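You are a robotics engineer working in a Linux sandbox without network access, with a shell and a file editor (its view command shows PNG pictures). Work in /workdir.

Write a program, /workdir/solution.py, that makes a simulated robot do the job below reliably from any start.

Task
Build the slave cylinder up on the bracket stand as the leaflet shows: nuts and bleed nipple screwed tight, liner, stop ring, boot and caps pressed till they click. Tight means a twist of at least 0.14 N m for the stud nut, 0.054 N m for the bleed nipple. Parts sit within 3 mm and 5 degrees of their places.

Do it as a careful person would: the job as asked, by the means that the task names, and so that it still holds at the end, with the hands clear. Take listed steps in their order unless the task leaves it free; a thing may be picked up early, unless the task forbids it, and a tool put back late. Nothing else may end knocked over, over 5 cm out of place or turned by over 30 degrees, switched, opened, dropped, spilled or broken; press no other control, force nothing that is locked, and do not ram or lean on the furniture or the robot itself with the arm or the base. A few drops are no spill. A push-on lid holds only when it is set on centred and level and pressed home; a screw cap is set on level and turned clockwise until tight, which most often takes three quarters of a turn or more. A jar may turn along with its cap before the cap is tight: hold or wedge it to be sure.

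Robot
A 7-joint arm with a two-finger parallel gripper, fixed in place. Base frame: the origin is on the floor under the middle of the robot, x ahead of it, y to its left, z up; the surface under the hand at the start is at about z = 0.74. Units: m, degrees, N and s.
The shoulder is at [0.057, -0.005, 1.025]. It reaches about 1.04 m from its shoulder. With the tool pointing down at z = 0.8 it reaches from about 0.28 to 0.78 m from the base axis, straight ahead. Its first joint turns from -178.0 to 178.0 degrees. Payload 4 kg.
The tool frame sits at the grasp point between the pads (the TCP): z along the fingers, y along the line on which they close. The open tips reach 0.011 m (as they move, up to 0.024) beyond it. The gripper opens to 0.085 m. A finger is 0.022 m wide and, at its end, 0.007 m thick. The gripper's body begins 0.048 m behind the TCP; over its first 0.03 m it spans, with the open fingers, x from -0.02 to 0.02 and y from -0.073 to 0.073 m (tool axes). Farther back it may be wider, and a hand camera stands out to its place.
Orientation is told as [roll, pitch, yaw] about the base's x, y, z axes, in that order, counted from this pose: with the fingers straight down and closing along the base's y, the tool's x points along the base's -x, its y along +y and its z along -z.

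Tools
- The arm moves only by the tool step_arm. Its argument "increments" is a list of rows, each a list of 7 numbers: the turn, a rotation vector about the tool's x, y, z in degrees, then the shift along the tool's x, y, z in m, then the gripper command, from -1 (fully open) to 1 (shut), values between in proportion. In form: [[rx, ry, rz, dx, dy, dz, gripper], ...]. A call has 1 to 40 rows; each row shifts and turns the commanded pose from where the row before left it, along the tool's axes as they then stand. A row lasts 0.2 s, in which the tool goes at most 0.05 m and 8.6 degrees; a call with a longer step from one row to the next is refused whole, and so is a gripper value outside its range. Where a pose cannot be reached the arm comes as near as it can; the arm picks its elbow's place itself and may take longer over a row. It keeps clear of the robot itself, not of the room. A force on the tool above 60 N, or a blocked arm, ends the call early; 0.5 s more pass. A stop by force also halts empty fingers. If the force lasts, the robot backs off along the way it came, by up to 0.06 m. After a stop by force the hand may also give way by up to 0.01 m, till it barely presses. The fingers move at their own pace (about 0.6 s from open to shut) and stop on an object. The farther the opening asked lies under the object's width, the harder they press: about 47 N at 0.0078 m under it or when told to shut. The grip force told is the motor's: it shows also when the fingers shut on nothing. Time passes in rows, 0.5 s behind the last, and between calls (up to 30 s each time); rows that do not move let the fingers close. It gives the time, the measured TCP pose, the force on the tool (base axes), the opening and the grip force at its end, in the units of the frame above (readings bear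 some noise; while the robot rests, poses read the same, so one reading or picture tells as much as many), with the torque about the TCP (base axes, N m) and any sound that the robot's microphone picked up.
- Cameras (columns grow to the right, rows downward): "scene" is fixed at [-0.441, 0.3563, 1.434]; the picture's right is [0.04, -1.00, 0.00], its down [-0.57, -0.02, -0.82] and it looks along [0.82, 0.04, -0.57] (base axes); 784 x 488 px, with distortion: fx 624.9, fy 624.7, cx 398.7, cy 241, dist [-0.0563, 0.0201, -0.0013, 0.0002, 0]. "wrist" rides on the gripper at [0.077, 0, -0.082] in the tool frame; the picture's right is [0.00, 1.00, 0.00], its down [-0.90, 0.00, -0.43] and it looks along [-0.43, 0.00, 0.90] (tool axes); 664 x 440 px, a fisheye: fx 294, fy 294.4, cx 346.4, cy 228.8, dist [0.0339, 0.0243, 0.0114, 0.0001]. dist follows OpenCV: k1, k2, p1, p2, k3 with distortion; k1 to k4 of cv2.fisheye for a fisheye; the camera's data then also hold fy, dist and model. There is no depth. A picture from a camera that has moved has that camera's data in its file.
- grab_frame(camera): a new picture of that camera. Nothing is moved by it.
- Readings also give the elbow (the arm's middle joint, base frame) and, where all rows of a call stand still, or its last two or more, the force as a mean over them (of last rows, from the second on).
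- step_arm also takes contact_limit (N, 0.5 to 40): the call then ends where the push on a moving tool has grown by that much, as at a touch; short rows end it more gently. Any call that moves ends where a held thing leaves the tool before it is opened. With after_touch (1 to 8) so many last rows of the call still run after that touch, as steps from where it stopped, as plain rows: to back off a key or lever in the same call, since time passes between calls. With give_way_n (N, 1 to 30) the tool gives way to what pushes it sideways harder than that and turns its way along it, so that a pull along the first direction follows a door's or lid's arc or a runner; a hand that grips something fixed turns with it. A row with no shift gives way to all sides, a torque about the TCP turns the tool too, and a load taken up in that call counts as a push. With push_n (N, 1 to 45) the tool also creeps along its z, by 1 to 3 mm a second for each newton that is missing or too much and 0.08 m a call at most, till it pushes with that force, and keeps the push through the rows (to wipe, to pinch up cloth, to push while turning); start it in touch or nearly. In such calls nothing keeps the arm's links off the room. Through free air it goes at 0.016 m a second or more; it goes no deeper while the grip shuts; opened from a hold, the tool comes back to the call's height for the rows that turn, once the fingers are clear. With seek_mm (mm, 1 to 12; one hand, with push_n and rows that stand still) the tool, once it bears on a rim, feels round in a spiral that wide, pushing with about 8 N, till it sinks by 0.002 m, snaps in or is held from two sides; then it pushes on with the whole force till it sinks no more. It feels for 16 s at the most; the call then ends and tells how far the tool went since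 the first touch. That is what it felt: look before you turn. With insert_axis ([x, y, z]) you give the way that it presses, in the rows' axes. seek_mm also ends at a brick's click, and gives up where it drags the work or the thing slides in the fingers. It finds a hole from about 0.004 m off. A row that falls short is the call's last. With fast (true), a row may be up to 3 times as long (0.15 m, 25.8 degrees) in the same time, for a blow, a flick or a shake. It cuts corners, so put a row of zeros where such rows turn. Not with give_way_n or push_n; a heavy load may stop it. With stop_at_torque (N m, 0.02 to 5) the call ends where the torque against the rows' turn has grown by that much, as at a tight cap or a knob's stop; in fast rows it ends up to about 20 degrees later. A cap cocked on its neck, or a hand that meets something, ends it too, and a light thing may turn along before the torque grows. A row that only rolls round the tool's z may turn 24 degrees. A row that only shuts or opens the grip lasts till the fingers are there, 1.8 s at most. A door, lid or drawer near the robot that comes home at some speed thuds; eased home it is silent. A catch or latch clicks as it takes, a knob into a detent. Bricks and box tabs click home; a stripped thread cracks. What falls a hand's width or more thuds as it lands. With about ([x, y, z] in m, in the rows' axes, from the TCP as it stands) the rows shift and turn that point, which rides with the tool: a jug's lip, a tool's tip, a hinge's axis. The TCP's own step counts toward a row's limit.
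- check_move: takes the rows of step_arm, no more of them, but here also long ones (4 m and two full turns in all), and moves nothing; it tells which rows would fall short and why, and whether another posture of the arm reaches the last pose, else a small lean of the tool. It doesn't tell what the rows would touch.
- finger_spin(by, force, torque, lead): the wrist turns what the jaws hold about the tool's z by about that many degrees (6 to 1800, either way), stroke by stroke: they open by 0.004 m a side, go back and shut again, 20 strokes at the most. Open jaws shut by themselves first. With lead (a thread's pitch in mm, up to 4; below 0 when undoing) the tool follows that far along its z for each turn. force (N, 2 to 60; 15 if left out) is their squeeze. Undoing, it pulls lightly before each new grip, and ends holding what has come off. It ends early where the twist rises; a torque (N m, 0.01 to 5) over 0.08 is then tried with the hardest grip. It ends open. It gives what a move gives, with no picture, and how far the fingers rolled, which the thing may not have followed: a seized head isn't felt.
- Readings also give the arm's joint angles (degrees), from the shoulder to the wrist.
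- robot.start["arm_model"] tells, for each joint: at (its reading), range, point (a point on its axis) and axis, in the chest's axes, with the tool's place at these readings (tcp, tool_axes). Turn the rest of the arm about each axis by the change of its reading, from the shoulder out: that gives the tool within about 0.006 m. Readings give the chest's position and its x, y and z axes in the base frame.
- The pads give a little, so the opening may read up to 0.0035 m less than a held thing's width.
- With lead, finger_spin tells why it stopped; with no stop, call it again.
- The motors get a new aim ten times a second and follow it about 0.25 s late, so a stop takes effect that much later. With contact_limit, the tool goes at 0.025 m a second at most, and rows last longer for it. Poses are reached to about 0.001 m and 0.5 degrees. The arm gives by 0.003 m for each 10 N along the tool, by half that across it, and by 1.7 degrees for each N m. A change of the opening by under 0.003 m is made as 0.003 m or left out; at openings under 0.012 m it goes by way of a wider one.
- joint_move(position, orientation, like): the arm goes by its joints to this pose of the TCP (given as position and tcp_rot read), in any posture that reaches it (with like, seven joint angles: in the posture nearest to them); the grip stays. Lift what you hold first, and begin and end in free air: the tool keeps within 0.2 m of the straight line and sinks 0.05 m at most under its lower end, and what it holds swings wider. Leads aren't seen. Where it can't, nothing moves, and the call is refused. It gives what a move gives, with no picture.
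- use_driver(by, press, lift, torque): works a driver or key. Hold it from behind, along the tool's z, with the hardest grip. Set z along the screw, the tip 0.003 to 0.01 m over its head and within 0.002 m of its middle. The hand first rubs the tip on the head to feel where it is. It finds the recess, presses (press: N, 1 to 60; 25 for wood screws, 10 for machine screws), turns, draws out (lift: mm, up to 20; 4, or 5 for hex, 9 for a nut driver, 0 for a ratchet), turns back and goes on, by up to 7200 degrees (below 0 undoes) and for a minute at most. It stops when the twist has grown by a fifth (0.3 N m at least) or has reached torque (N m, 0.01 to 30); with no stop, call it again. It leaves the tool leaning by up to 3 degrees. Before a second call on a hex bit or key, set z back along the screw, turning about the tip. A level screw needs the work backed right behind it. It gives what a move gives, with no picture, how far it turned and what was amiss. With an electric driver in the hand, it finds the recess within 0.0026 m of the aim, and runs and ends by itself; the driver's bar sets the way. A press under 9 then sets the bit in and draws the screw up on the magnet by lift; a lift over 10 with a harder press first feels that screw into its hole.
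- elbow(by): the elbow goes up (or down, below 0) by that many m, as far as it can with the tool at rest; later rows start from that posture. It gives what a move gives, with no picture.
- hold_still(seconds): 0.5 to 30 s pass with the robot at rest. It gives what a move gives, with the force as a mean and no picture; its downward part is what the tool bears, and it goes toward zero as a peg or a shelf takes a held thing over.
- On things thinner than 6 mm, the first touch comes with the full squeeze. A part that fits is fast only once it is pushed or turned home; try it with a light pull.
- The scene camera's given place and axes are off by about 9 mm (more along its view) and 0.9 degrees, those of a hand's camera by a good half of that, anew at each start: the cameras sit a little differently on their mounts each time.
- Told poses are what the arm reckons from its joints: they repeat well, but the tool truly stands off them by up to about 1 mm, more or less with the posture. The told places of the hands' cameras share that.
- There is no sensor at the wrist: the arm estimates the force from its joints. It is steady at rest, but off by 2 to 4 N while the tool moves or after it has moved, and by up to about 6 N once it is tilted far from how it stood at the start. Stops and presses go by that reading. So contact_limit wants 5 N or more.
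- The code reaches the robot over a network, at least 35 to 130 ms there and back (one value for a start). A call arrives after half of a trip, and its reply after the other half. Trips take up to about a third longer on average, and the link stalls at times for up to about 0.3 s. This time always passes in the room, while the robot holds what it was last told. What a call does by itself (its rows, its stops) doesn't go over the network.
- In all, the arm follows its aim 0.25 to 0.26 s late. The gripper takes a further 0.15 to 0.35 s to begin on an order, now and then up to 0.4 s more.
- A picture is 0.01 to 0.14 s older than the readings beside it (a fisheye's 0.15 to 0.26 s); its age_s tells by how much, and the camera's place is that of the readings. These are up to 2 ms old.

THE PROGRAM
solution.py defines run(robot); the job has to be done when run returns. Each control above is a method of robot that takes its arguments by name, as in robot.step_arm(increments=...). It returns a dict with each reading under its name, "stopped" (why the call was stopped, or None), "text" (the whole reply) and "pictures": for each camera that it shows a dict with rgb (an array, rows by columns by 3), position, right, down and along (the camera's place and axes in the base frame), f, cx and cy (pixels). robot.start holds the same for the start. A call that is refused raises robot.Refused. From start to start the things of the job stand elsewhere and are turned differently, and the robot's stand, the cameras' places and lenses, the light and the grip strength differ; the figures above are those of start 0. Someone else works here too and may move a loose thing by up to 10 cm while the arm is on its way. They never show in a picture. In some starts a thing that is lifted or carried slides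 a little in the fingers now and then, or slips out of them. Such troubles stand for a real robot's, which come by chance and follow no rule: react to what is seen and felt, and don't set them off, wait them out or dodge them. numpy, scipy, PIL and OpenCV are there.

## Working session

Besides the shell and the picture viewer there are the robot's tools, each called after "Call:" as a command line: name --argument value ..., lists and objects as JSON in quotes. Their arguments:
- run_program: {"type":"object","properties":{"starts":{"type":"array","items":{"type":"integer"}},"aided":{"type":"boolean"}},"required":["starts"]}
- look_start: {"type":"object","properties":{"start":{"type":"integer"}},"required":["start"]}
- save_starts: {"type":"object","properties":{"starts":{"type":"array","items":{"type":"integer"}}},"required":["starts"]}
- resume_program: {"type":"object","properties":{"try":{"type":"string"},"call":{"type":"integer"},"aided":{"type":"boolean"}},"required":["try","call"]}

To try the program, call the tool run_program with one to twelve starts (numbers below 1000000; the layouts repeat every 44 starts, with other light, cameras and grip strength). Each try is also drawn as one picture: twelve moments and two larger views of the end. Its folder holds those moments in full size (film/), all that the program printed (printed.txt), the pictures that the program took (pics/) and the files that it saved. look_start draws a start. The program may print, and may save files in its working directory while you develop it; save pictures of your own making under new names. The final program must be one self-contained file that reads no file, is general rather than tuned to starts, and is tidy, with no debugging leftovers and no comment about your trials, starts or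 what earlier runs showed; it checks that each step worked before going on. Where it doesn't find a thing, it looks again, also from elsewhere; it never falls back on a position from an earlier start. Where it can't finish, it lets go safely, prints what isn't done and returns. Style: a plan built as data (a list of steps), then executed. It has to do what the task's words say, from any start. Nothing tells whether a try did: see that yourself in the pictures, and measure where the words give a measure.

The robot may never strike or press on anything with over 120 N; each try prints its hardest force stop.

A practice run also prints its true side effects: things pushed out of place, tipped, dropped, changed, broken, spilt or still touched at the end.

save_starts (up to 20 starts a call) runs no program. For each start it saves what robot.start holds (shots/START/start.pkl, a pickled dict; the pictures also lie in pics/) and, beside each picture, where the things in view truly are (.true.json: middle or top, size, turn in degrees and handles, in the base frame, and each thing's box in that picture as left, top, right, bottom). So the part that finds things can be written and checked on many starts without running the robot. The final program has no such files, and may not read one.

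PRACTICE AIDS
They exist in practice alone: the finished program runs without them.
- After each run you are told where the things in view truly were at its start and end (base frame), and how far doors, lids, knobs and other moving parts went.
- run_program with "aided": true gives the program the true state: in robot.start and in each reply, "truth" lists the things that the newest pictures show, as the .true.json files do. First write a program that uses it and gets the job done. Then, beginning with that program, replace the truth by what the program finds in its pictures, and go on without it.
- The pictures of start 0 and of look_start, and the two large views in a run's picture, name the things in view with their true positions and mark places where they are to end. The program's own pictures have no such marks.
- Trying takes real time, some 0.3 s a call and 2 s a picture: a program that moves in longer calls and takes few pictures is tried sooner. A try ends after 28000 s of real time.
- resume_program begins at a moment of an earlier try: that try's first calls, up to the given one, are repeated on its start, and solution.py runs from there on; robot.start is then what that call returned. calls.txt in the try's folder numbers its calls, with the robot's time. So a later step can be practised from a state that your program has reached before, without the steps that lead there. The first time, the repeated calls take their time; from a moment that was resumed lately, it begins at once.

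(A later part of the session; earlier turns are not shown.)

```bash
cd /workdir; cat src/k_work.py
```

```text
# ---------------------------------------------------------------- handling the parts

class Handler(Cell):
    """The robot as it takes parts up and sets them down."""

    def lower(self, goal, step=1.):
        """Goes slowly to a pose till something is in the way; tells how far short of it the hand stays."""
        arm = self.arm
        for _ in range(3):
            before = arm.pose.t
            if arm.move(goal, step=step, contact_limit=5):
                if norm(goal.t - arm.pose.t) > 15:
                    raise Trouble('the arm does not reach there')
                return 0
            if 'force' not in arm.stopped and self.held and not self.holding():
                raise Trouble(f'a move was stopped: {arm.stopped}')
            if norm(arm.pose.t - before) < 1:
                break
        return norm(goal.t - arm.pose.t)

    def grasp_for(self, part, grip, goal):
        loose = [other for other in self.parts if other.seen and not other.fitted and other is not part]
        avoided = [p for other in loose for p in other.prisms()] + [self.leaflet]
        return choose_grasp(part, grip, goal, self.prisms(part, *loose), avoided)

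    def way_out(self, part):
        """The shift that brings a part out from under the bracket or the flange of a barrel; none if it is not under them."""
        hull = part.seen.pose(part.kind.shape.hull)
        eaves = [p for p in self.prisms(part) if hull[:, 2].max() + 5 < p[2] < BOARD_LEVEL + 110]
        if not eaves or np.maximum(*distances(hull, eaves)).min() > 1:
            return Z * 0
        shifts = (heading(way) * far for far in range(4, 60, 4) for way in range(0, 360, 30))
        return next((shift for shift in shifts if distances(hull + shift, eaves)[0].min() > 4), Z * 0)

    def take(self, part, grasp):
        """Hovers over a part, looks once more from there, grips it and lifts it."""
        kind, grip, pose = part.kind, grasp.grip, part.seen.pose
        rise = Z * (lift_needed(pose * grasp.hold, grip.width - 4, part.prisms()) + HOVER)
        part.barred += [(pose * grasp.hold).z] * 2
        self.travel(pose * grasp.hold + rise, grasp.opening)
        del part.barred[-2:]
        view = self.look()
        pose = fit_pose([view], kind.shape.outline, pose, moves(0, 1, 5))
        score, count = rate(kind.shape, [view], pose)
        if score[0] < (kind.plain - .1) * count or norm(pose.t - part.seen.pose.t) > 3:
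            raise Trouble(f'the {kind.name} is no longer where it was')
        tool, aside = pose * grasp.hold, self.way_out(part)
        self.go(tool + rise)
        if self.lower(tool, 2) > 1.5:
            part.barred.append(tool.z)
            raise Trouble(f'something is in the way of the {kind.name}')
        self.go(max(0, grip.width - grip.squeeze), still=1)
        self.held, self.grip, self.hold, self.load = part, grip, grasp.hold, grasp.hold.local(kind.shape.hull[::3])
        if not self.holding():
            raise Trouble(f'the {kind.name} is not gripped')
        part.sure, part.seen, part.laid, part.barred = part.seen.lead > 10, None, None, []
        self.origin, self.arm.clicked, part.handled = pose, False, True
        self.go(tool + Z * 10, tool + (Z * 10 + aside), tool + (rise + aside), step=15)

    def hover(self, pose):
        """Carries the held part to above this pose, clear of everything, and returns how far above."""
        rise = lift_needed(pose * self.hold, self.arm.gap, self.prisms(), self.load) + 20
        self.travel(pose * self.hold + Z * rise)
        if not self.holding():
            raise Trouble(f'the {self.held.kind.name} slipped out')
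        return rise

    def shows_in_hand(self, view, shifts):
        """How well a view shows the held part after each of these shifts from its place between the pads."""
        kind, pose = self.held.kind, view.tool * self.hold.inverse()
        spins = NIPPLE.spins if kind is NIPPLE else (0,)
        rated = [rate(kind.shape, [view], pose * spun(spin) + view.tool.y * y, shifts) for spin in spins for y in (-.4, 0, .4)]
        return np.max([scores / max(count, 25) for scores, count in rated], 0)

    def check_hold(self, view):
        """Makes sure by eye that the part is where it should be between the pads, and the right way up.
        Follows a hexagon that has rolled from its corners onto its flats, a part with crisp edges that is a little off,
        and a keyed part that has turned."""
        kind, pose = self.held.kind, view.tool * self.hold.inverse()
        if kind is NIPPLE and self.arm.gap < kind.grip.width:
            shifts = np.arange(-4.5, 4.6, .3)[:, None] * unit(np.cross(Z, view.tool.y))
            pose += shifts[self.shows_in_hand(view, shifts).argmax()]
            self.hold = pose.inverse() * view.tool
        slides = np.arange(-12, 12.1, .4)
        quality = self.shows_in_hand(view, slides[:, None] * unit(np.cross(pose.t - view.pose.t, view.tool.y)))
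        if quality.max() > max(.1, quality[abs(slides) < 1.7].max() + .2):
            raise Trouble(f'the {kind.name} has slid in the fingers')
        if right_way_round(kind, [view], pose) < -6:
            self.hold = Pose(R=turn(X * 180)) * self.hold
            raise Trouble(f'the {kind.name} is upside down')
        if kind in CRISP and tilt(view.tool) < 35:
            shift = fit_pose([view], kind.shape.outline, pose, moves(0, 1)).t - pose.t
            self.hold = (pose + shift * min(1, 2 / max(norm(shift), 1))).inverse() * view.tool
        if kind.keyed:
            turned = fit_pose([view], kind.shape.outline, pose, moves(0, 1, 5), (6, 4, 2, 2))
            score, count = rate(kind.shape, [view], turned)
            if angle(turned.x, pose.x) > 1.5 and score[0] > .15 * count:
                self.hold = turned.inverse() * view.tool

    def let_go(self):
        """Opens the jaws and draws them up and off the part."""
        arm, part = self.arm, self.held
        part.seen = Sighting(arm.aim * self.hold.inverse(), 'standing')
        self.held = self.load = None
        self.go(min(WIDE, self.grip.width + 6))
        self.go(arm.aim + Z * (lift_needed(arm.aim, self.grip.width - 4, part.prisms()) + 8), step=15)

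    def spare_spots(self, part):
        """Three free spots of the board, well apart and in easy reach."""
        things = [p for p in self.prisms(part) if p[2] > self.board.t[2] + 1]
        places, spots = self.board(grid((-90, 361, -170, 21), 30)).reshape(-1, 3), []
        merit = np.minimum(distances(places, things)[0].min(0), 80) - abs(norm(places[:, :2]) - 500) / 10
        for _ in range(3):
            spots.append(places[merit.argmax()])
            merit[norm(places - spots[-1]) < 100] -= 40
        return spots

    def spare_places(self, part, attitude):
        """A goal on free spots where the part stands upright, or lies on its side, best so that it can be stood up next."""
        kind, prisms = part.kind, self.prisms(part)
        tipped = np.eye(3) if attitude == 'standing' else turn(Y * 90)
        height = -(kind.shape.hull @ tipped[2]).min()
        poses = [Pose(spot + Z * height, turn(Z * a) @ tipped) for spot in self.spare_spots(part) for a in range(0, 360, 24)]
        if attitude == 'standing':
            return Goal(poses, (.2, 6 if kind.shape.height < kind.grip.width - 2 else 3))
        tools = [pose * spun(180) * holds(kind, kind.grip, 55)[0][1] + Z * 12 for pose in poses]
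        costs = [0 if strain(tool, 20) is not None and lift_needed(tool, WIDE / 2, prisms) < 1 else 6 for tool in tools]
        return Goal(poses + [pose * spun(180) for pose in poses], (.2, 5), costs=costs * 2)

    def set_down(self, pose):
        """Sets the held part down on the board."""
        part, tool = self.held, pose * self.hold
        self.hover(pose)
        self.lower(tool)
        self.let_go()
        part.seen.attitude, part.laid = 'standing' if abs(pose.z[2]) > .9 else 'lying', pose if part.sure else None

    def nudge(self, part):
        """Pushes a part toward free room with the shut jaws."""
        arm, shove = self.arm, choose_shove(part, self.prisms(part))
        if not shove:
            raise Trouble(f'the {part.kind.name} cannot be gripped where it is')
        tool, shift = shove
        self.travel(tool + Z * 40, 0)
        if self.lower(tool, 2) < 3:
            arm.move(arm.aim + (shift + unit(shift) * 7), step=2, contact_limit=8)
            part.seen.pose += unit(shift) * max(0, (arm.pose.t - tool.t) @ unit(shift) - 7)
            self.go(arm.aim + unit(shift) * -4)
        self.go(arm.aim + Z * 40)
        part.barred = []

    def lay_anew(self, part):
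        """Takes a part and sets it down again, upright if that can be done and else on its side; failing both, nudges it."""
        kind = part.kind
        tries = [(replace(kind.grip, spins=ALL_ROUND) if kind.rolls else kind.grip, 'standing')]
        if kind.rolls:
            tries += [(grip, 'lying') for grip in [tries[0][0]] + kind.skew_grips * bool(abs(part.seen.pose.z[2]) < .8)]
        for grip, attitude in tries:
            grasp = self.grasp_for(part, grip, self.spare_places(part, attitude))
            if grasp:
                self.take(part, grasp)
                return self.set_down(grasp.release)
        self.nudge(part)

    def free_hand(self):
        """After a mishap: sets down what the hand still holds, and lifts the hand clear."""
        arm, part = self.arm, self.held
        arm.aim = arm.pose
        if part and self.holding():
            rise = lift_needed(arm.aim, arm.gap, self.prisms(part), self.load) + 10
            if not arm.move(arm.aim + Z * rise, step=4, contact_limit=12):
                return self.let_go()
            for attitude in ('standing', 'lying'):
                goal = self.spare_places(part, attitude)
                found = letting_go(self.grip, self.hold, reachable(goal, self.hold), goal.drop, self.prisms(part))
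                if found:
                    return self.set_down(found[1])
            return self.set_down(self.origin)
        if part and not part.seen:
            part.seen = Sighting(Pose((*arm.pose.t[:2], BOARD_LEVEL)), 'fallen')
        self.held = self.load = None
        self.go(min(WIDE, arm.gap + 6))
        self.go(arm.aim + Z * (lift_needed(arm.aim, arm.gap, self.prisms(), margin=10) + 5), step=15)


# ---------------------------------------------------------------- fitting the parts

class Fitter(Handler):
    """The robot as it sets the parts in, fastens them and checks them."""

    def fitted(self, kind):
        return next((part for part in self.parts if part.kind is kind and part.fitted), None)

    def seat(self, part):
        """The pose in which a part is to end: on the stand, moved as far as the guiding part is off its own seat."""
        guide = self.fitted(part.step.guide)
        frame = Pose(guide.seen.pose.t, self.stand.R) * guide.step.seat.inverse() if guide else self.stand
        return frame * part.step.seat

    def take_bearings(self, part, view):
        """Refits the stand and the part's guide to a view, which counts for less where the hand lies low and hides them.
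        False if the stand had to be looked for anew."""
        stand = fit_pose([view], self.mounted_edges, self.stand, moves(0, 1, 5), (6, 3, 2, 2))
        shift, low = norm(stand(SMALL_BORE) - self.stand(SMALL_BORE)), tilt(view.tool) > 35
        if match([view], self.mounted_edges, stand) < .3 or low and shift > 4.5:
            self.find_stand()
            return False
        guide = self.fitted(part.step.guide)
        trust = .15 if low else 1 if shift > 2.5 or self.held and part.kind in CRISP else .5
        if guide:
            pose, back = stand * self.stand.inverse() * guide.seen.pose, self.stand * stand.inverse()
            pose = back * fit_pose([view], guide.kind.shape.outline, pose, moves(0, 1), (3, 2, 2))
            guide.seen.pose = between(guide.seen.pose, pose, trust / 2 if guide.kind is BARREL else 1)
        self.move_stand(between(self.stand, stand, trust))
        return True

    def work_in(self, goal, slack, tries=3):
        """Lowers the held part; where it bears on a rim, feels round for the opening."""
        arm = self.arm
        self.lower(goal)
        for _ in range(tries):
            if arm.pose.t[2] - goal.t[2] > slack and not arm.clicked:
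                arm.aim = arm.pose
                arm.move(still=5, push_n=5, seek_mm=3, insert_axis=(-Z @ arm.aim.R).tolist())
                arm.aim = arm.pose

    def set_in(self, part, release):
        """Carries the held part over its seat, lowers it till it is guided, and lets go."""
        arm, step, release = self.arm, part.step, self.seat(part).inverse() * release
        unmoved = False
        for _ in range(3):
            rise, expected = self.hover(self.seat(part) * release), self.stand(SMALL_BORE)
            view = self.look()
            self.check_hold(view)
            if unmoved or self.take_bearings(part, view):
                break
            unmoved = norm(self.stand(SMALL_BORE) - expected) < 2
        else:
            raise Trouble('the stand is not to be made out')
        tool, slack = self.seat(part) * release * self.hold, step.drop[1] + 1.2 - release.t[2]
        self.go(tool + Z * (rise - 8), still=3)
        if step.thrust:
            self.work_in(tool, slack + 1, 1)
            self.bear_down(Pose((*arm.pose.t[:2], tool.t[2] - 25), tool.R), step.thrust)
        else:
            self.work_in(tool, slack)
        short = arm.pose.t[2] - tool.t[2]
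        if step.thrust:
            self.go(tool + Z * max(0, short))
        if not self.holding() or not arm.clicked and (short > slack or norm((arm.pose.t - tool.t)[:2]) > 7):
            raise Trouble(f'the {part.kind.name} does not go in')
        self.let_go()

    def bring(self, part):
        """Takes a part from where it rests to its seat, by way of the board if it has to be turned over."""
        step = part.step
        for _ in range(6):
            self.locate(part)
            goal = Goal([self.seat(part) * spun(a) for a in step.spins], step.drop, step.slant)
            grasp = self.grasp_for(part, part.kind.grip, goal)
            if grasp:
                self.take(part, grasp)
                return self.set_in(part, grasp.release)
            self.lay_anew(part)
        raise Trouble(f'the {part.kind.name} cannot be brought upright')

    def upright(self, place, gaps, spins, *without):
        """The easiest pose with the fingers straight down and their tips at a place, or as near above it as there is
        room for at these openings, closing at one of these turns on the stand."""
        prisms, options = self.prisms(*without), []
        for spin in spins:
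            tool = Pose(place + Z * tip_reach(gaps[0]), self.stand.R @ turn(Z * spin) @ FINGERS_DOWN)
            lift = max(lift_needed(tool, gap, prisms, margin=.5) for gap in gaps)
            cost = strain(tool + Z * lift, 30)
            if cost is not None:
                options.append((cost + lift + angle(tool.x, self.arm.aim.x) / 180, tool + Z * lift))
        if not options:
            raise Trouble('the hand cannot reach there')
        return min(options, key=lambda option: option[0])[1]

    def bear_down(self, tool, most):
        """Comes down toward a pose and pushes harder till something clicks or the push is the most allowed."""
        arm, resting = self.arm, self.arm.force
        self.lower(tool)
        for _ in range(35):
            push, off = arm.force - resting, arm.pose.t - tool.t
            if arm.clicked or push[2] > most or off[2] < 1:
                break
            aside = .15 * (push - np.clip(push, -2, 2)) - .5 * (off - np.clip(off, -.5, .5))
            arm.move(arm.aim + vec(*aside[:2], -2), still=1)

    def push(self, tool, height, gap, most):
        """Bears down on a pose from this height with the empty jaws, and tells how far short of it that ends."""
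        self.travel(tool + Z * height, gap)
        self.bear_down(tool, most)
        short = self.arm.pose.t[2] - tool.t[2]
        self.go(tool + Z * height)
        return short

    def press(self, part, gap):
        """Presses a part home with the finger tips this far apart, till it clicks."""
        top = self.seat(part).t + Z * part.kind.shape.height / 2
        if not self.arm.clicked:
            self.push(self.upright(top, [gap], range(0, 360, 15), part) + -Z * 20, 40, gap, 50)
        if not self.arm.clicked:
            raise Trouble(f'the {part.kind.name} does not click')

    def level(self, part, gap):
        """Pushes lightly on a wide part from changing sides, first across the way it was held, till it lies level."""
        top, across = self.seat(part).t + Z * part.kind.shape.height / 2, bearing(self.arm.aim.y @ self.stand.R)
        for spin, force in zip(across + vec(0, 0, 90, 45, 135, 0), (15, 28, 20, 25, 25, 32)):
            tool = self.upright(top, [gap], (spin, spin + 180), part)
            self.travel(tool + Z * 35, gap)
            if self.lower(tool + -Z * 4) < 7.5:
                return self.go(tool + Z * 35)
            self.bear_down(tool, force)
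            self.go(tool + Z * 35)
        raise Trouble(f'the {part.kind.name} lies askew')

    def sink(self, part):
        """Makes sure with the finger tips that a part has gone down the bore, and helps it if it sticks in the mouth."""
        barrel = self.fitted(BARREL)
        mouth = barrel.seen.pose.t + Z * (BARREL.shape.height / 2 - 4)
        tool = self.upright(mouth, [0], range(0, 360, 15), *self.parts)
        if self.push(tool, part.kind.shape.height + 12, 0, 12) > 2:
            raise Trouble(f'the {part.kind.name} sticks in the bore')

    def screw(self, part, stroke, tips, travel, pitch, torque):
        """Runs a part down its thread in strokes about its axis, pressing it lightly, then tightens it.
        The spinning fingers slip over a seated hexagon that they hold by its corners, so a slow whole stroke tries it too."""
        arm, grip = self.arm, part.kind.grip
        shut, wide = grip.width - 4, grip.width + 6
        foot = self.seat(part).t - Z * part.kind.shape.height / 2
        first = bearing(part.step.seat.t - SMALL_BORE) + stroke / 2
        start = self.upright(foot + Z * tips, [grip.width], (first, first + 180), part)
        self.travel(start + Z * (travel + 14), wide)
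        if self.lower(start) > 2:
            raise Trouble(f'something is in the way of the {part.kind.name}')
        strokes = math.ceil(travel / pitch * 6)
        for done in range(5, strokes + 25, 5):
            self.go(*(wide, start, shut, start * spun(stroke) + -Z * .95) * 5)
            arm.aim += Z * (arm.pose.t[2] - arm.aim.t[2] - .5)
            if arm.gap < grip.width - 2.5:
                raise Trouble(f'the {part.kind.name} is not on its thread')
            if done > strokes - 6:
                self.go(wide, start * spun(stroke / 2 - 15))
                arm.read(arm.robot.finger_spin(by=30, lead=pitch, torque=torque))
                arm.aim, arm.opening = arm.pose, arm.gap
            if done > strokes + 5 and 'torque' not in arm.stopped:
                self.go(wide, start, grip.width - 40 * torque, still=2)
                arm.move(*(start * spun(a) for a in range(2, stroke + 1, 2)), stop_at_torque=torque)
            if 'torque' in arm.stopped:
                return self.go(wide, arm.aim + Z * 25)
        raise Trouble(f'the {part.kind.name} does not get tight')

    def height_over_seat(self, part, side):
        """Looks at a part's seat from this side, and tells how far above it the part shows best and how well."""
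        shape, barrel, found = part.kind.shape, self.fitted(BARREL), []
        for _ in range(2):
            top = self.seat(part).t + Z * shape.height / 2
            pose = self.viewpoint(top, side, 45, past=[part, barrel][:1 + bool(part.step.guide)])
            if pose is None:
                raise Trouble(f'the seat of the {part.kind.name} is hidden')
            self.travel(pose, WIDE)
            view = self.look()
            if self.take_bearings(part, view):
                break
        if part.kind is GASKET:  # the bracket under it has the same outline, so its green has to show too
            tones, shown = plan_view(view, view.tones, circle(top, sum(GASKET.patch[:2]) / 2)[0][None])
            if (tones[shown][:, 0] + self.wood[0] < -.06).sum() <= .8 * shown.sum():
                return 0, 0
        eye = view.pose.t
        known = self.stand(self.mounted_edges(self.stand.local(eye))[0])
        for height, spin in itertools.product(range(-2, 16), (0,) if part.kind.keyed else part.kind.spins):
            pose = self.seat(part) * spun(spin) + Z * height
            points, tangents = shape.outline(pose.local(eye))
            points, tangents = pose(points), tangents @ pose.R.T
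            telling = (norm(points[:, None] - known).min(1) > 2.5) & (self.stand.local(points)[:, 2] > BRACKET_TOP - 3)
            if barrel:
                telling &= ~BARREL.shape.hides(barrel.seen.pose.local(points), barrel.seen.pose.local(eye), np.arange(1, 80, 3.))
            scores, count = view.support(points[telling], tangents[telling], grid((-.5, .6, -.5, .6), .5).reshape(-1, 3))
            found.append((scores.max() / max(count, 25) - abs(height) / 100, height))
        return max(found)[::-1]

    def shows_on_seat(self, part, most):
        """Whether a part shows no more than this far above its seat, from any of three sides."""
        for side in (None, Z - self.arm.aim.x, Z + self.arm.aim.y):
            height, quality = self.height_over_seat(part, side)
            if height <= most and quality > (.3 if part.kind.shape.radius > 30 else .1):
                return True
        return False

    def check(self, part):
        """Makes sure by eye that a part is down on its seat."""
        if not self.shows_on_seat(part, 3):
            raise Trouble(f'the {part.kind.name} is not seen on its seat')

    def straighten(self, part):
        """Shuts the jaws round a part's seat from two sides, which sets the part upright if it leans or hangs there.
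        False if they find nothing."""
        grip = part.kind.grip
        wide, foot = min(WIDE, grip.width + 22), self.seat(part).t - Z * part.kind.shape.height / 2
        found = False
        for first in grip.spins[:1] if part.kind.keyed else (0, 90):
            tool = self.upright(foot + Z * (grip.zone[0] + 1), [grip.width, wide], (first, first + 180), part)
            self.travel(tool + Z * 30, wide)
            if self.lower(tool, 2) < 8:
                self.go(grip.width - min(grip.squeeze, 4.5), still=1)
                found |= self.arm.squeeze > 1.2
            self.go(wide, tool + Z * 30)
        return found

    def is_set_in(self, part):
        """Whether a part is on or over its seat after a mishap."""
        return norm((part.seen.pose.t - self.seat(part).t)[:2]) < 30 and (self.straighten(part) or self.shows_on_seat(part, 15))

    def fit(self, part):
        """Does a part's step. After a mishap it frees the hand, looks again and goes on from what it finds."""
        finishes, mishaps = [], []
        while len(mishaps) < 8 and sum(isinstance(mishap, Lost) for mishap in mishaps) < 2:
            try:
                if mishaps:
                    self.free_hand()
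                if not (mishaps and part.seen and self.is_set_in(part)):
                    self.bring(part)
                    finishes = []
                part.seen.pose = self.seat(part) + Z * min(8, part.step.drop[1])
                finishes = finishes or list(part.step.finish)
                while finishes:
                    finishes[0](self, part)
                    del finishes[0]
                part.seen.pose, part.fitted = self.seat(part), True
                return
            except Trouble as trouble:
                print(f'Mishap: {trouble}.')
                mishaps.append(trouble)
        raise Trouble(f'the {part.kind.name} could not be fitted')
```

```bash
cd /workdir; cat src/j_grasp.py src/h_kinds.py
```

```text
# ---------------------------------------------------------------- choosing a grasp

HOVER = 16.


@dataclass
class Goal:
    """Where a part is to go: poses that will do, the least and most height above them at which it may be let go,
    how far the fingers may lean then, and what each pose costs later on."""
    poses: list
    drop: tuple
    slant: float = 95.
    costs: list = ()


@dataclass
class Grasp:
    """A way to take a part to a goal: the tool's pose in the part's frame, and the part's pose where it is let go."""
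    cost: float
    grip: Grip
    hold: Pose
    opening: float
    release: Pose


def spun(degrees):
    return Pose(R=turn(Z * degrees))


def tilt(pose):
    """How far the fingers point away from straight down."""
    return angle(pose.z, -Z)


@functools.cache
def holds(kind, grip, lean):
    """The tool poses in a part's frame, leaning so far about its y, with enough of it between the pads: (cost, pose)."""
    tip, length, found = tip_reach(grip.width), grip.zone[1] - grip.zone[0], []
    zone = Z * (np.linspace(*grip.zone, 31)[:, None] - kind.shape.height / 2)
    R = turn(Y * lean) @ FINGERS_DOWN
    depths = np.arange(2.5 - length / 2, length / 2 + 4.6, max(.7, length / 10))
    for aside, depth in itertools.product((0, -3, 3, -6, 6, -8, 8), depths):
        hold = Pose(zone.mean(0) - R @ (aside, 0, tip - depth), R)
        x, _, z = hold.local(zone).T
        share = np.clip(np.minimum(11 - abs(x), tip - z) / 3.5, 0, 1).mean()
        if share > grip.bite and abs(aside) <= grip.play:
            found.append((3 * (1 - share) + abs(aside) / 8 + abs(depth) / 40, Pose(R=turn(X * lean * grip.skew / 90)) * hold))
    return found


def strain(tool, rise):
    """What it costs the arm to stand at this pose and that much above it; None where it cannot."""
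    postures = [posture(tool), posture(tool + Z * rise)]
    if all(q is not None for q in postures):
        beyond = [(45 - q[3], q[3] - 125, abs(q[4]) - 130, q[5] - 100, abs(q[6]) - 120, abs(q[6]) - 155) for q in postures]
        return (np.maximum(0, beyond) / (10, 10, 40, 10, 60, 3)).sum(1).max()


def taking(part, grip, tool, fixed, loose):
    """What it costs to bring the hand round a part at this pose, and the opening for that; None where it cannot be done."""
    grazing = tool + Z * max(0, 3.9 - part.kind.shape.height)
    if clearance(grazing, grip.width, fixed, enough=1) < .9:
        return None
    for spare in (12, 8, 5):
        opening = min(WIDE, grip.width + spare)
        room = clearance(tool, opening, loose, enough=7)
        if room > 1.5 + spare / 4 and clearance(grazing, opening, fixed + part.prisms(), enough=1) > .9:
            return (7 - room) / 4 + (12 - spare) / 6, opening


def reachable(goal, hold):
    """The poses of a goal that the arm can bring a part to with this hold, cheapest first: (cost, pose)."""
    found = []
    for place, later in itertools.zip_longest(goal.poses, goal.costs, fillvalue=0):
        tool = place * hold
        cost = strain(tool, goal.drop[1] + HOVER + 20) if tilt(tool) < goal.slant else None
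        if cost is not None:
            found.append((cost + later + (tilt(tool) / 35) ** 2 + 2 * max(0, -tool.x[2]), place))
    return sorted(found, key=lambda pair: pair[0])


def letting_go(grip, hold, places, drop, prisms):
    """The least cost of letting a part go over one of the places, (cost, pose), and its pose then; or None."""
    (least, most), best, failures = drop, None, 0
    for cost, pose in places:
        if failures > 7 + len(places) // 3 or (best and cost > best[0] - .3):
            break
        tool = pose * hold + Z * least
        lift = lift_needed(tool, min(WIDE, grip.width + 6), prisms)
        if lift <= most - least:
            lift = max(lift, lift_needed(tool, grip.width, prisms))
        cost += lift / (most - least + 1)
        if lift <= most - least and (best is None or cost < best[0]):
            best = cost, pose + Z * (least + lift)
        else:
            failures += 1
    return best


def choose_grasp(part, grip, goal, fixed, loose):
    """The best grasp that takes a part from where it rests to the goal, or None."""
    kind, pose, options = part.kind, part.seen.pose, []
    floor = pose(kind.shape.hull)[:, 2].min() - 7
    tips = vec(*[(x, y * grip.width / 2, tip_reach(grip.width)) for x in (-11, 11) for y in (-1, 1)])

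    @functools.cache
    def places(lean, keyed):
        return reachable(goal, spun(keyed) * holds(kind, grip, lean)[0][1])

    @functools.cache
    def release(lean, keyed, hold):
        return letting_go(grip, spun(keyed) * hold, places(lean, keyed), goal.drop, fixed + loose)

    for lean, spin in itertools.product((-90, 90) if grip.skew else range(-170, 181, 10), grip.spins):
        turned, keyed = pose * spun(spin), spin * kind.keyed
        tool = turned * holds(kind, grip, lean)[0][1]
        allowed = tilt(tool) < 53 and sum(angle(tool.z, barred) < 12 for barred in part.barred) < 2
        cost = strain(tool, HOVER + kind.shape.height) if allowed and places(lean, keyed) else None
        if cost is not None:
            cost += (tilt(tool) / 30) ** 2 + 2 * abs(tool.y[2]) + places(lean, keyed)[0][0]
            options += [(cost + more, lean, spin, hold) for more, hold in holds(kind, grip, lean)
                        if turned(hold(tips))[:, 2].min() > floor]
    best, patience = None, 150
    for cost, lean, spin, hold in sorted(options, key=lambda option: option[0]):
        if best and (cost > best.cost - .3 or patience < 0):
            break
        keyed = spin * kind.keyed
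        if release(lean, keyed, hold):
            effort, place = release(lean, keyed, hold)
            cost += effort - places(lean, keyed)[0][0]
            if best is None or cost < best.cost - .3:
                patience -= best is not None
                take = taking(part, grip, pose * spun(spin) * hold, fixed, loose)
                if take and (best is None or cost + take[0] < best.cost):
                    best = Grasp(cost + take[0], grip, spun(spin) * hold, take[1], place * spun(keyed - spin))
    return best


def choose_shove(part, prisms, far=30.):
    """The best way to push a part along the ground with the back of a finger: (tool pose, shift), or None."""
    hull, middle = part.seen.pose(part.kind.shape.hull), part.seen.pose.t
    floor, options = hull[:, 2].min(), []
    walls = [p for p in prisms if p[2] > floor + 3]
    for way in map(heading, range(0, 360, 15)):
        room = [np.maximum(*distances(hull + way * k, walls)).min() for k in np.linspace(0, far, 6)]
        if min(room) > min(room[0], 2) - 2:
            behind = vec(*middle[:2], floor) + way * (((hull - middle) @ way).min() - 14)
            cost = way @ unit(middle * (1, 1, 0)) * np.clip(norm(middle[:2]) / 200 - 2.7, -1, 1) - min(room[-1], 25) / 10
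            for R, aside in itertools.product(LOOKS[abs(LOOKS[:, :, 1] @ way) > .95], (0, -6, 6, -11, 11)):
                tool = Pose(behind - R @ (aside, 0, tip_reach(0)), R)
                options.append((cost + tilt(tool) / 24 + abs(aside) / 10, tool, way))
    for _, tool, way in sorted(options, key=lambda option: option[0]):
        track = [tool + way * k for k in np.linspace(0, far + 7, 4)]
        if all(strain(pose, 40) is not None for pose in track[::3]):
            lifts = list(itertools.takewhile(lambda lift: lift < middle[2] - floor + 1,
                                             (lift_needed(pose, 0, prisms, margin=1.2) for pose in track)))
            if len(lifts) == len(track):
                return tool + Z * max(lifts), way * far
    return None


# ---------------------------------------------------------------- the parts

ALL_ROUND, SLOPES, FLATS = range(0, 360, 10), (24, 36, 48, 60), range(0, 360, 60)
GENTLE, FIRM = 3., 9.


@dataclass(frozen=True)
class Grip:
    """A part is gripped between two heights above its foot, across its width, the jaws sent squeeze under that.

    spins: the turns about its axis, from closing along its y, at which the jaws may close.
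    skew: how far the closing line is turned toward its axis; at 90 the jaws close on its two ends.
    play: how far the pads' middle may be beside the part's. bite: the least share of the zone that the pads must cover.
    """
    zone: tuple
    width: float
    squeeze: float = FIRM
    spins: tuple = ALL_ROUND
    skew: float = 0.
    play: float = 8.
    bite: float = .24


@dataclass(eq=False)
class Kind:
    """What a part looks like, how it may rest and how it is gripped.

    tone: its redness and blueness and its least and most brightness, against the board.
    patch: the inner and outer radius and the height of what shows that colour.
    ends: its two ends differ. mouth: the radius of a deep hollow in one end, and which end (1 top, -1 foot).
    rolls: it may lie on its side. leans: tilts at which it may lean on the board's edge.
    rocks: a tilt at which it rests on its own rim. spins: the turns about its axis that look different.
    plain: the least quality of a sighting. keyed: it fits one way round only. blocks: its prisms as it stands upright.
    holders: where the board's holders for it would have its foot.
    """
    name: str
    shape: Shape
    grip: Grip
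    tone: tuple
    patch: tuple
    ends: bool = False
    mouth: tuple = ()
    rolls: bool = False
    leans: tuple = ()
    rocks: tuple = ()
    spins: tuple = (0,)
    plain: float = .2
    keyed: bool = False
    blocks: tuple = ()
    holders: tuple = ()

    @property
    def skew_grips(self):
        """Further grips for the part on its side: squarely by its ends and, unless it is flat, askew."""
        length, hull, grips = self.shape.height, self.shape.hull, []
        for skew in (90, 75, 105, 60, 120, 45, 135) if length > self.grip.width - 2 else (90,):
            beside, across = (hull @ turn(X * (skew - 90)))[:, 1:].T
            play = 8 if skew == 90 else 10 - abs(beside[[across.argmin(), across.argmax()]]).max()
            span = np.ptp(across)
            squeeze = max(0, span - length) + GENTLE
            grips.append(Grip((length / 2 - 3, length / 2 + 3), span, squeeze, skew=skew, play=max(0, play)))
        return grips


def tube(height, inner, outer):
    return Shape(height, [(inner, 0), (outer, 0), (outer, height), (inner, height)])


STEEL, RUBBER = (-.16, .23, -.45, 2), (-.15, .26, -3, -.3)
BOSS = vec(0, -33, 70.4)

GASKET = Kind('gasket', Shape(1.6, lines=joined([flange(1.6), circle(Z * 1.6, 19.7, 50)])),
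              Grip((0, 1.6), 50.5, 2.5, (-15, -8, 0, 8, 15, 165, 172, 180, 188, 195)),
              (-.53, .09, -.5, 2), (19, 26, 9), spins=range(0, 360, 3), keyed=True,
              blocks=((0, 0, 1.6, 25.3), (2, 0, 1.6, 13, 38)))
LINER = Kind('liner', tube(16, 35.6, 40), Grip((6, 16), 79.6), STEEL, (35, 40, 15), leans=(9, 14, 19))
BARREL = Kind('barrel',
              Shape(82.4, [(0, 0), (18.2, 0), (18.2, 82.4), (15.1, 82.4), (15.1, 74.4), (12.8, 74.4), (12.8, 6), (0, 6)],
                    joined([flange(59.2), circle(BOSS, 8.5, 22), circle(BOSS, 5, 14),
                            *(line(vec(x, 28, 65), vec(x, 48, 65), 10) for x in (-4, 4))]), core=(25, 52, 59)),
              Grip((68, 82), 37, FIRM, (70, 80, 90, 100, 110, 250, 260, 270, 280, 290)),
              (-.17, .12, -.6, 2), (12, 26, 66), spins=range(0, 360, 3), plain=.03, keyed=True,
              blocks=((0, 0, 82.4, 18.2), (0, 0, 59.2, 25), (2, 0, 59.2, 14, 38),
                      (0, -27, 70.4, 8.5, 0, 6), (0, 33, 71, 7, 0, 10)))
WASHER = Kind('washer', tube(2.5, 4.5, 9.5), Grip((0, 2.5), 19), (-.13, -.08, -.3, 2), (0, 9, 9), holders=WASHER_PEGS)
NUT = Kind('nut', Shape(6.4, lines=joined([hexagon(13, 0, 6.4), circle(Z * 6.4, 4, 14)]), core=(6.5, 0, 6.4)),
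           Grip((0, 6.4), 13, FIRM, FLATS),
           (-.12, .2, -.7, 2), (0, 7, 12), rolls=True, spins=range(0, 60, 10), plain=.05, holders=NUT_PEGS)
SPRING = Kind('spring', Shape(34, lines=helix(10.8, (.8, 2.4, 9.7, 17, 24.3, 31.6, 33.2)), wire=.7),
              Grip((14, 34), 23.5, GENTLE),
              (-.09, .14, -1.2, 2), (0, 13, 17), rolls=True, spins=FLATS, plain=.0)
SEAL = Kind('cup seal', Shape(10, [(0, 4), (9.8, 4), (10.5, 0), (12.1, 0), (12, 4.7), (11.6, 10), (0, 10)]),
            Grip((1, 10), 24, 4.5),
            RUBBER, (0, 12, 8), ends=True, rolls=True, leans=SLOPES, plain=.08)
PISTON = Kind('piston', Shape(26, [(0, 0), (11.9, 0), (12.4, .6), (12.4, 7), (10.8, 7), (10.8, 15.1), (12.4, 15.1),
                                   (12.4, 26), (6.9, 26), (4.5, 20), (4.5, 14), (0, 14)]),
              Grip((15, 26), 24.6),
              STEEL, (0, 12, 22), ends=True, mouth=(6.9, 1), rolls=True, leans=SLOPES, plain=.1)
RING = Kind('stop ring', tube(8, 7.7, 14.7), Grip((0, 8), 29.2), (.03, -.52, -1.2, 2), (0, 14, 8), rolls=True, leans=SLOPES)
NIPPLE = Kind('bleed nipple',
              Shape(28, [(0, 0), (3, 0), (4.5, 2), (4.5, 9.4), (0, 9.4), (0, 18.8), (2.4, 18.8), (2.4, 22.4), (3.3, 24),
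                         (3.3, 26.2), (1.8, 28), (0, 28)], hexagon(12.1, 9.4, 18.8), core=(6, 9.4, 18.8)),
              Grip((10, 18.5), 13, FIRM, range(0, 360, 30), bite=.5),
              (-.1, -.2, -.9, 2), (0, 8, 8), ends=True, rolls=True, leans=(62, 76), spins=(0, 30), plain=.0,
              blocks=((0, 0, 18.8, 6.5), (0, 0, 28, 3.3)))
CAP = Kind('red cap', Shape(12, [(0, 9), (4.1, 9), (4.1, 0), (6.2, 0), (6.2, 9.9), (4.6, 12), (0, 12)]),
           Grip((1, 10), 12.5, GENTLE),
           (.85, .18, -2.5, 2), (0, 7, 8), ends=True, mouth=(4.1, -1), rolls=True, leans=SLOPES, rocks=(135,))
ROD = Kind('rod', Shape(74, [(0, 0), (3.9, 0), (3.9, 74), (0, 74)]), Grip((54, 74), 8),
           (-.13, .17, -.45, 2), (0, 4, 73), rolls=True, plain=.0, holders=[ROD_SOCKET])
BOOT = Kind('boot', Shape(36, [(18.5, 0), (21.9, 0), (21.9, 10.1), (21.1, 13.4), (19.5, 16.4), (17, 22.2), (13.4, 29),
                               (7.9, 32.2), (7.9, 36), (4.1, 36), (4.1, 30), (18.5, 10)]),
            Grip((1, 10), 43.8, 6),
            RUBBER, (0, 21, 14), ends=True, leans=(14, 24, 34), rocks=(116,))
TIP = Kind('blue tip', Shape(16, [(0, 10), (4.1, 10), (4.1, 0), (7.4, 0), (7.8, 11.8), (6.6, 15), (0, 16)]),
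           Grip((2, 12), 15.5),
           (-.66, .72, -1.5, 2), (0, 8, 10), ends=True, mouth=(4.1, -1), rolls=True, leans=SLOPES, rocks=(134, 170), plain=.3)

CRISP = (LINER, WASHER, NUT, PISTON, RING, ROD)
PLAINEST_FIRST = (GASKET, LINER, BARREL, BOOT, RING, CAP, TIP, PISTON, SEAL, WASHER, SPRING, ROD, NIPPLE, NUT)
```

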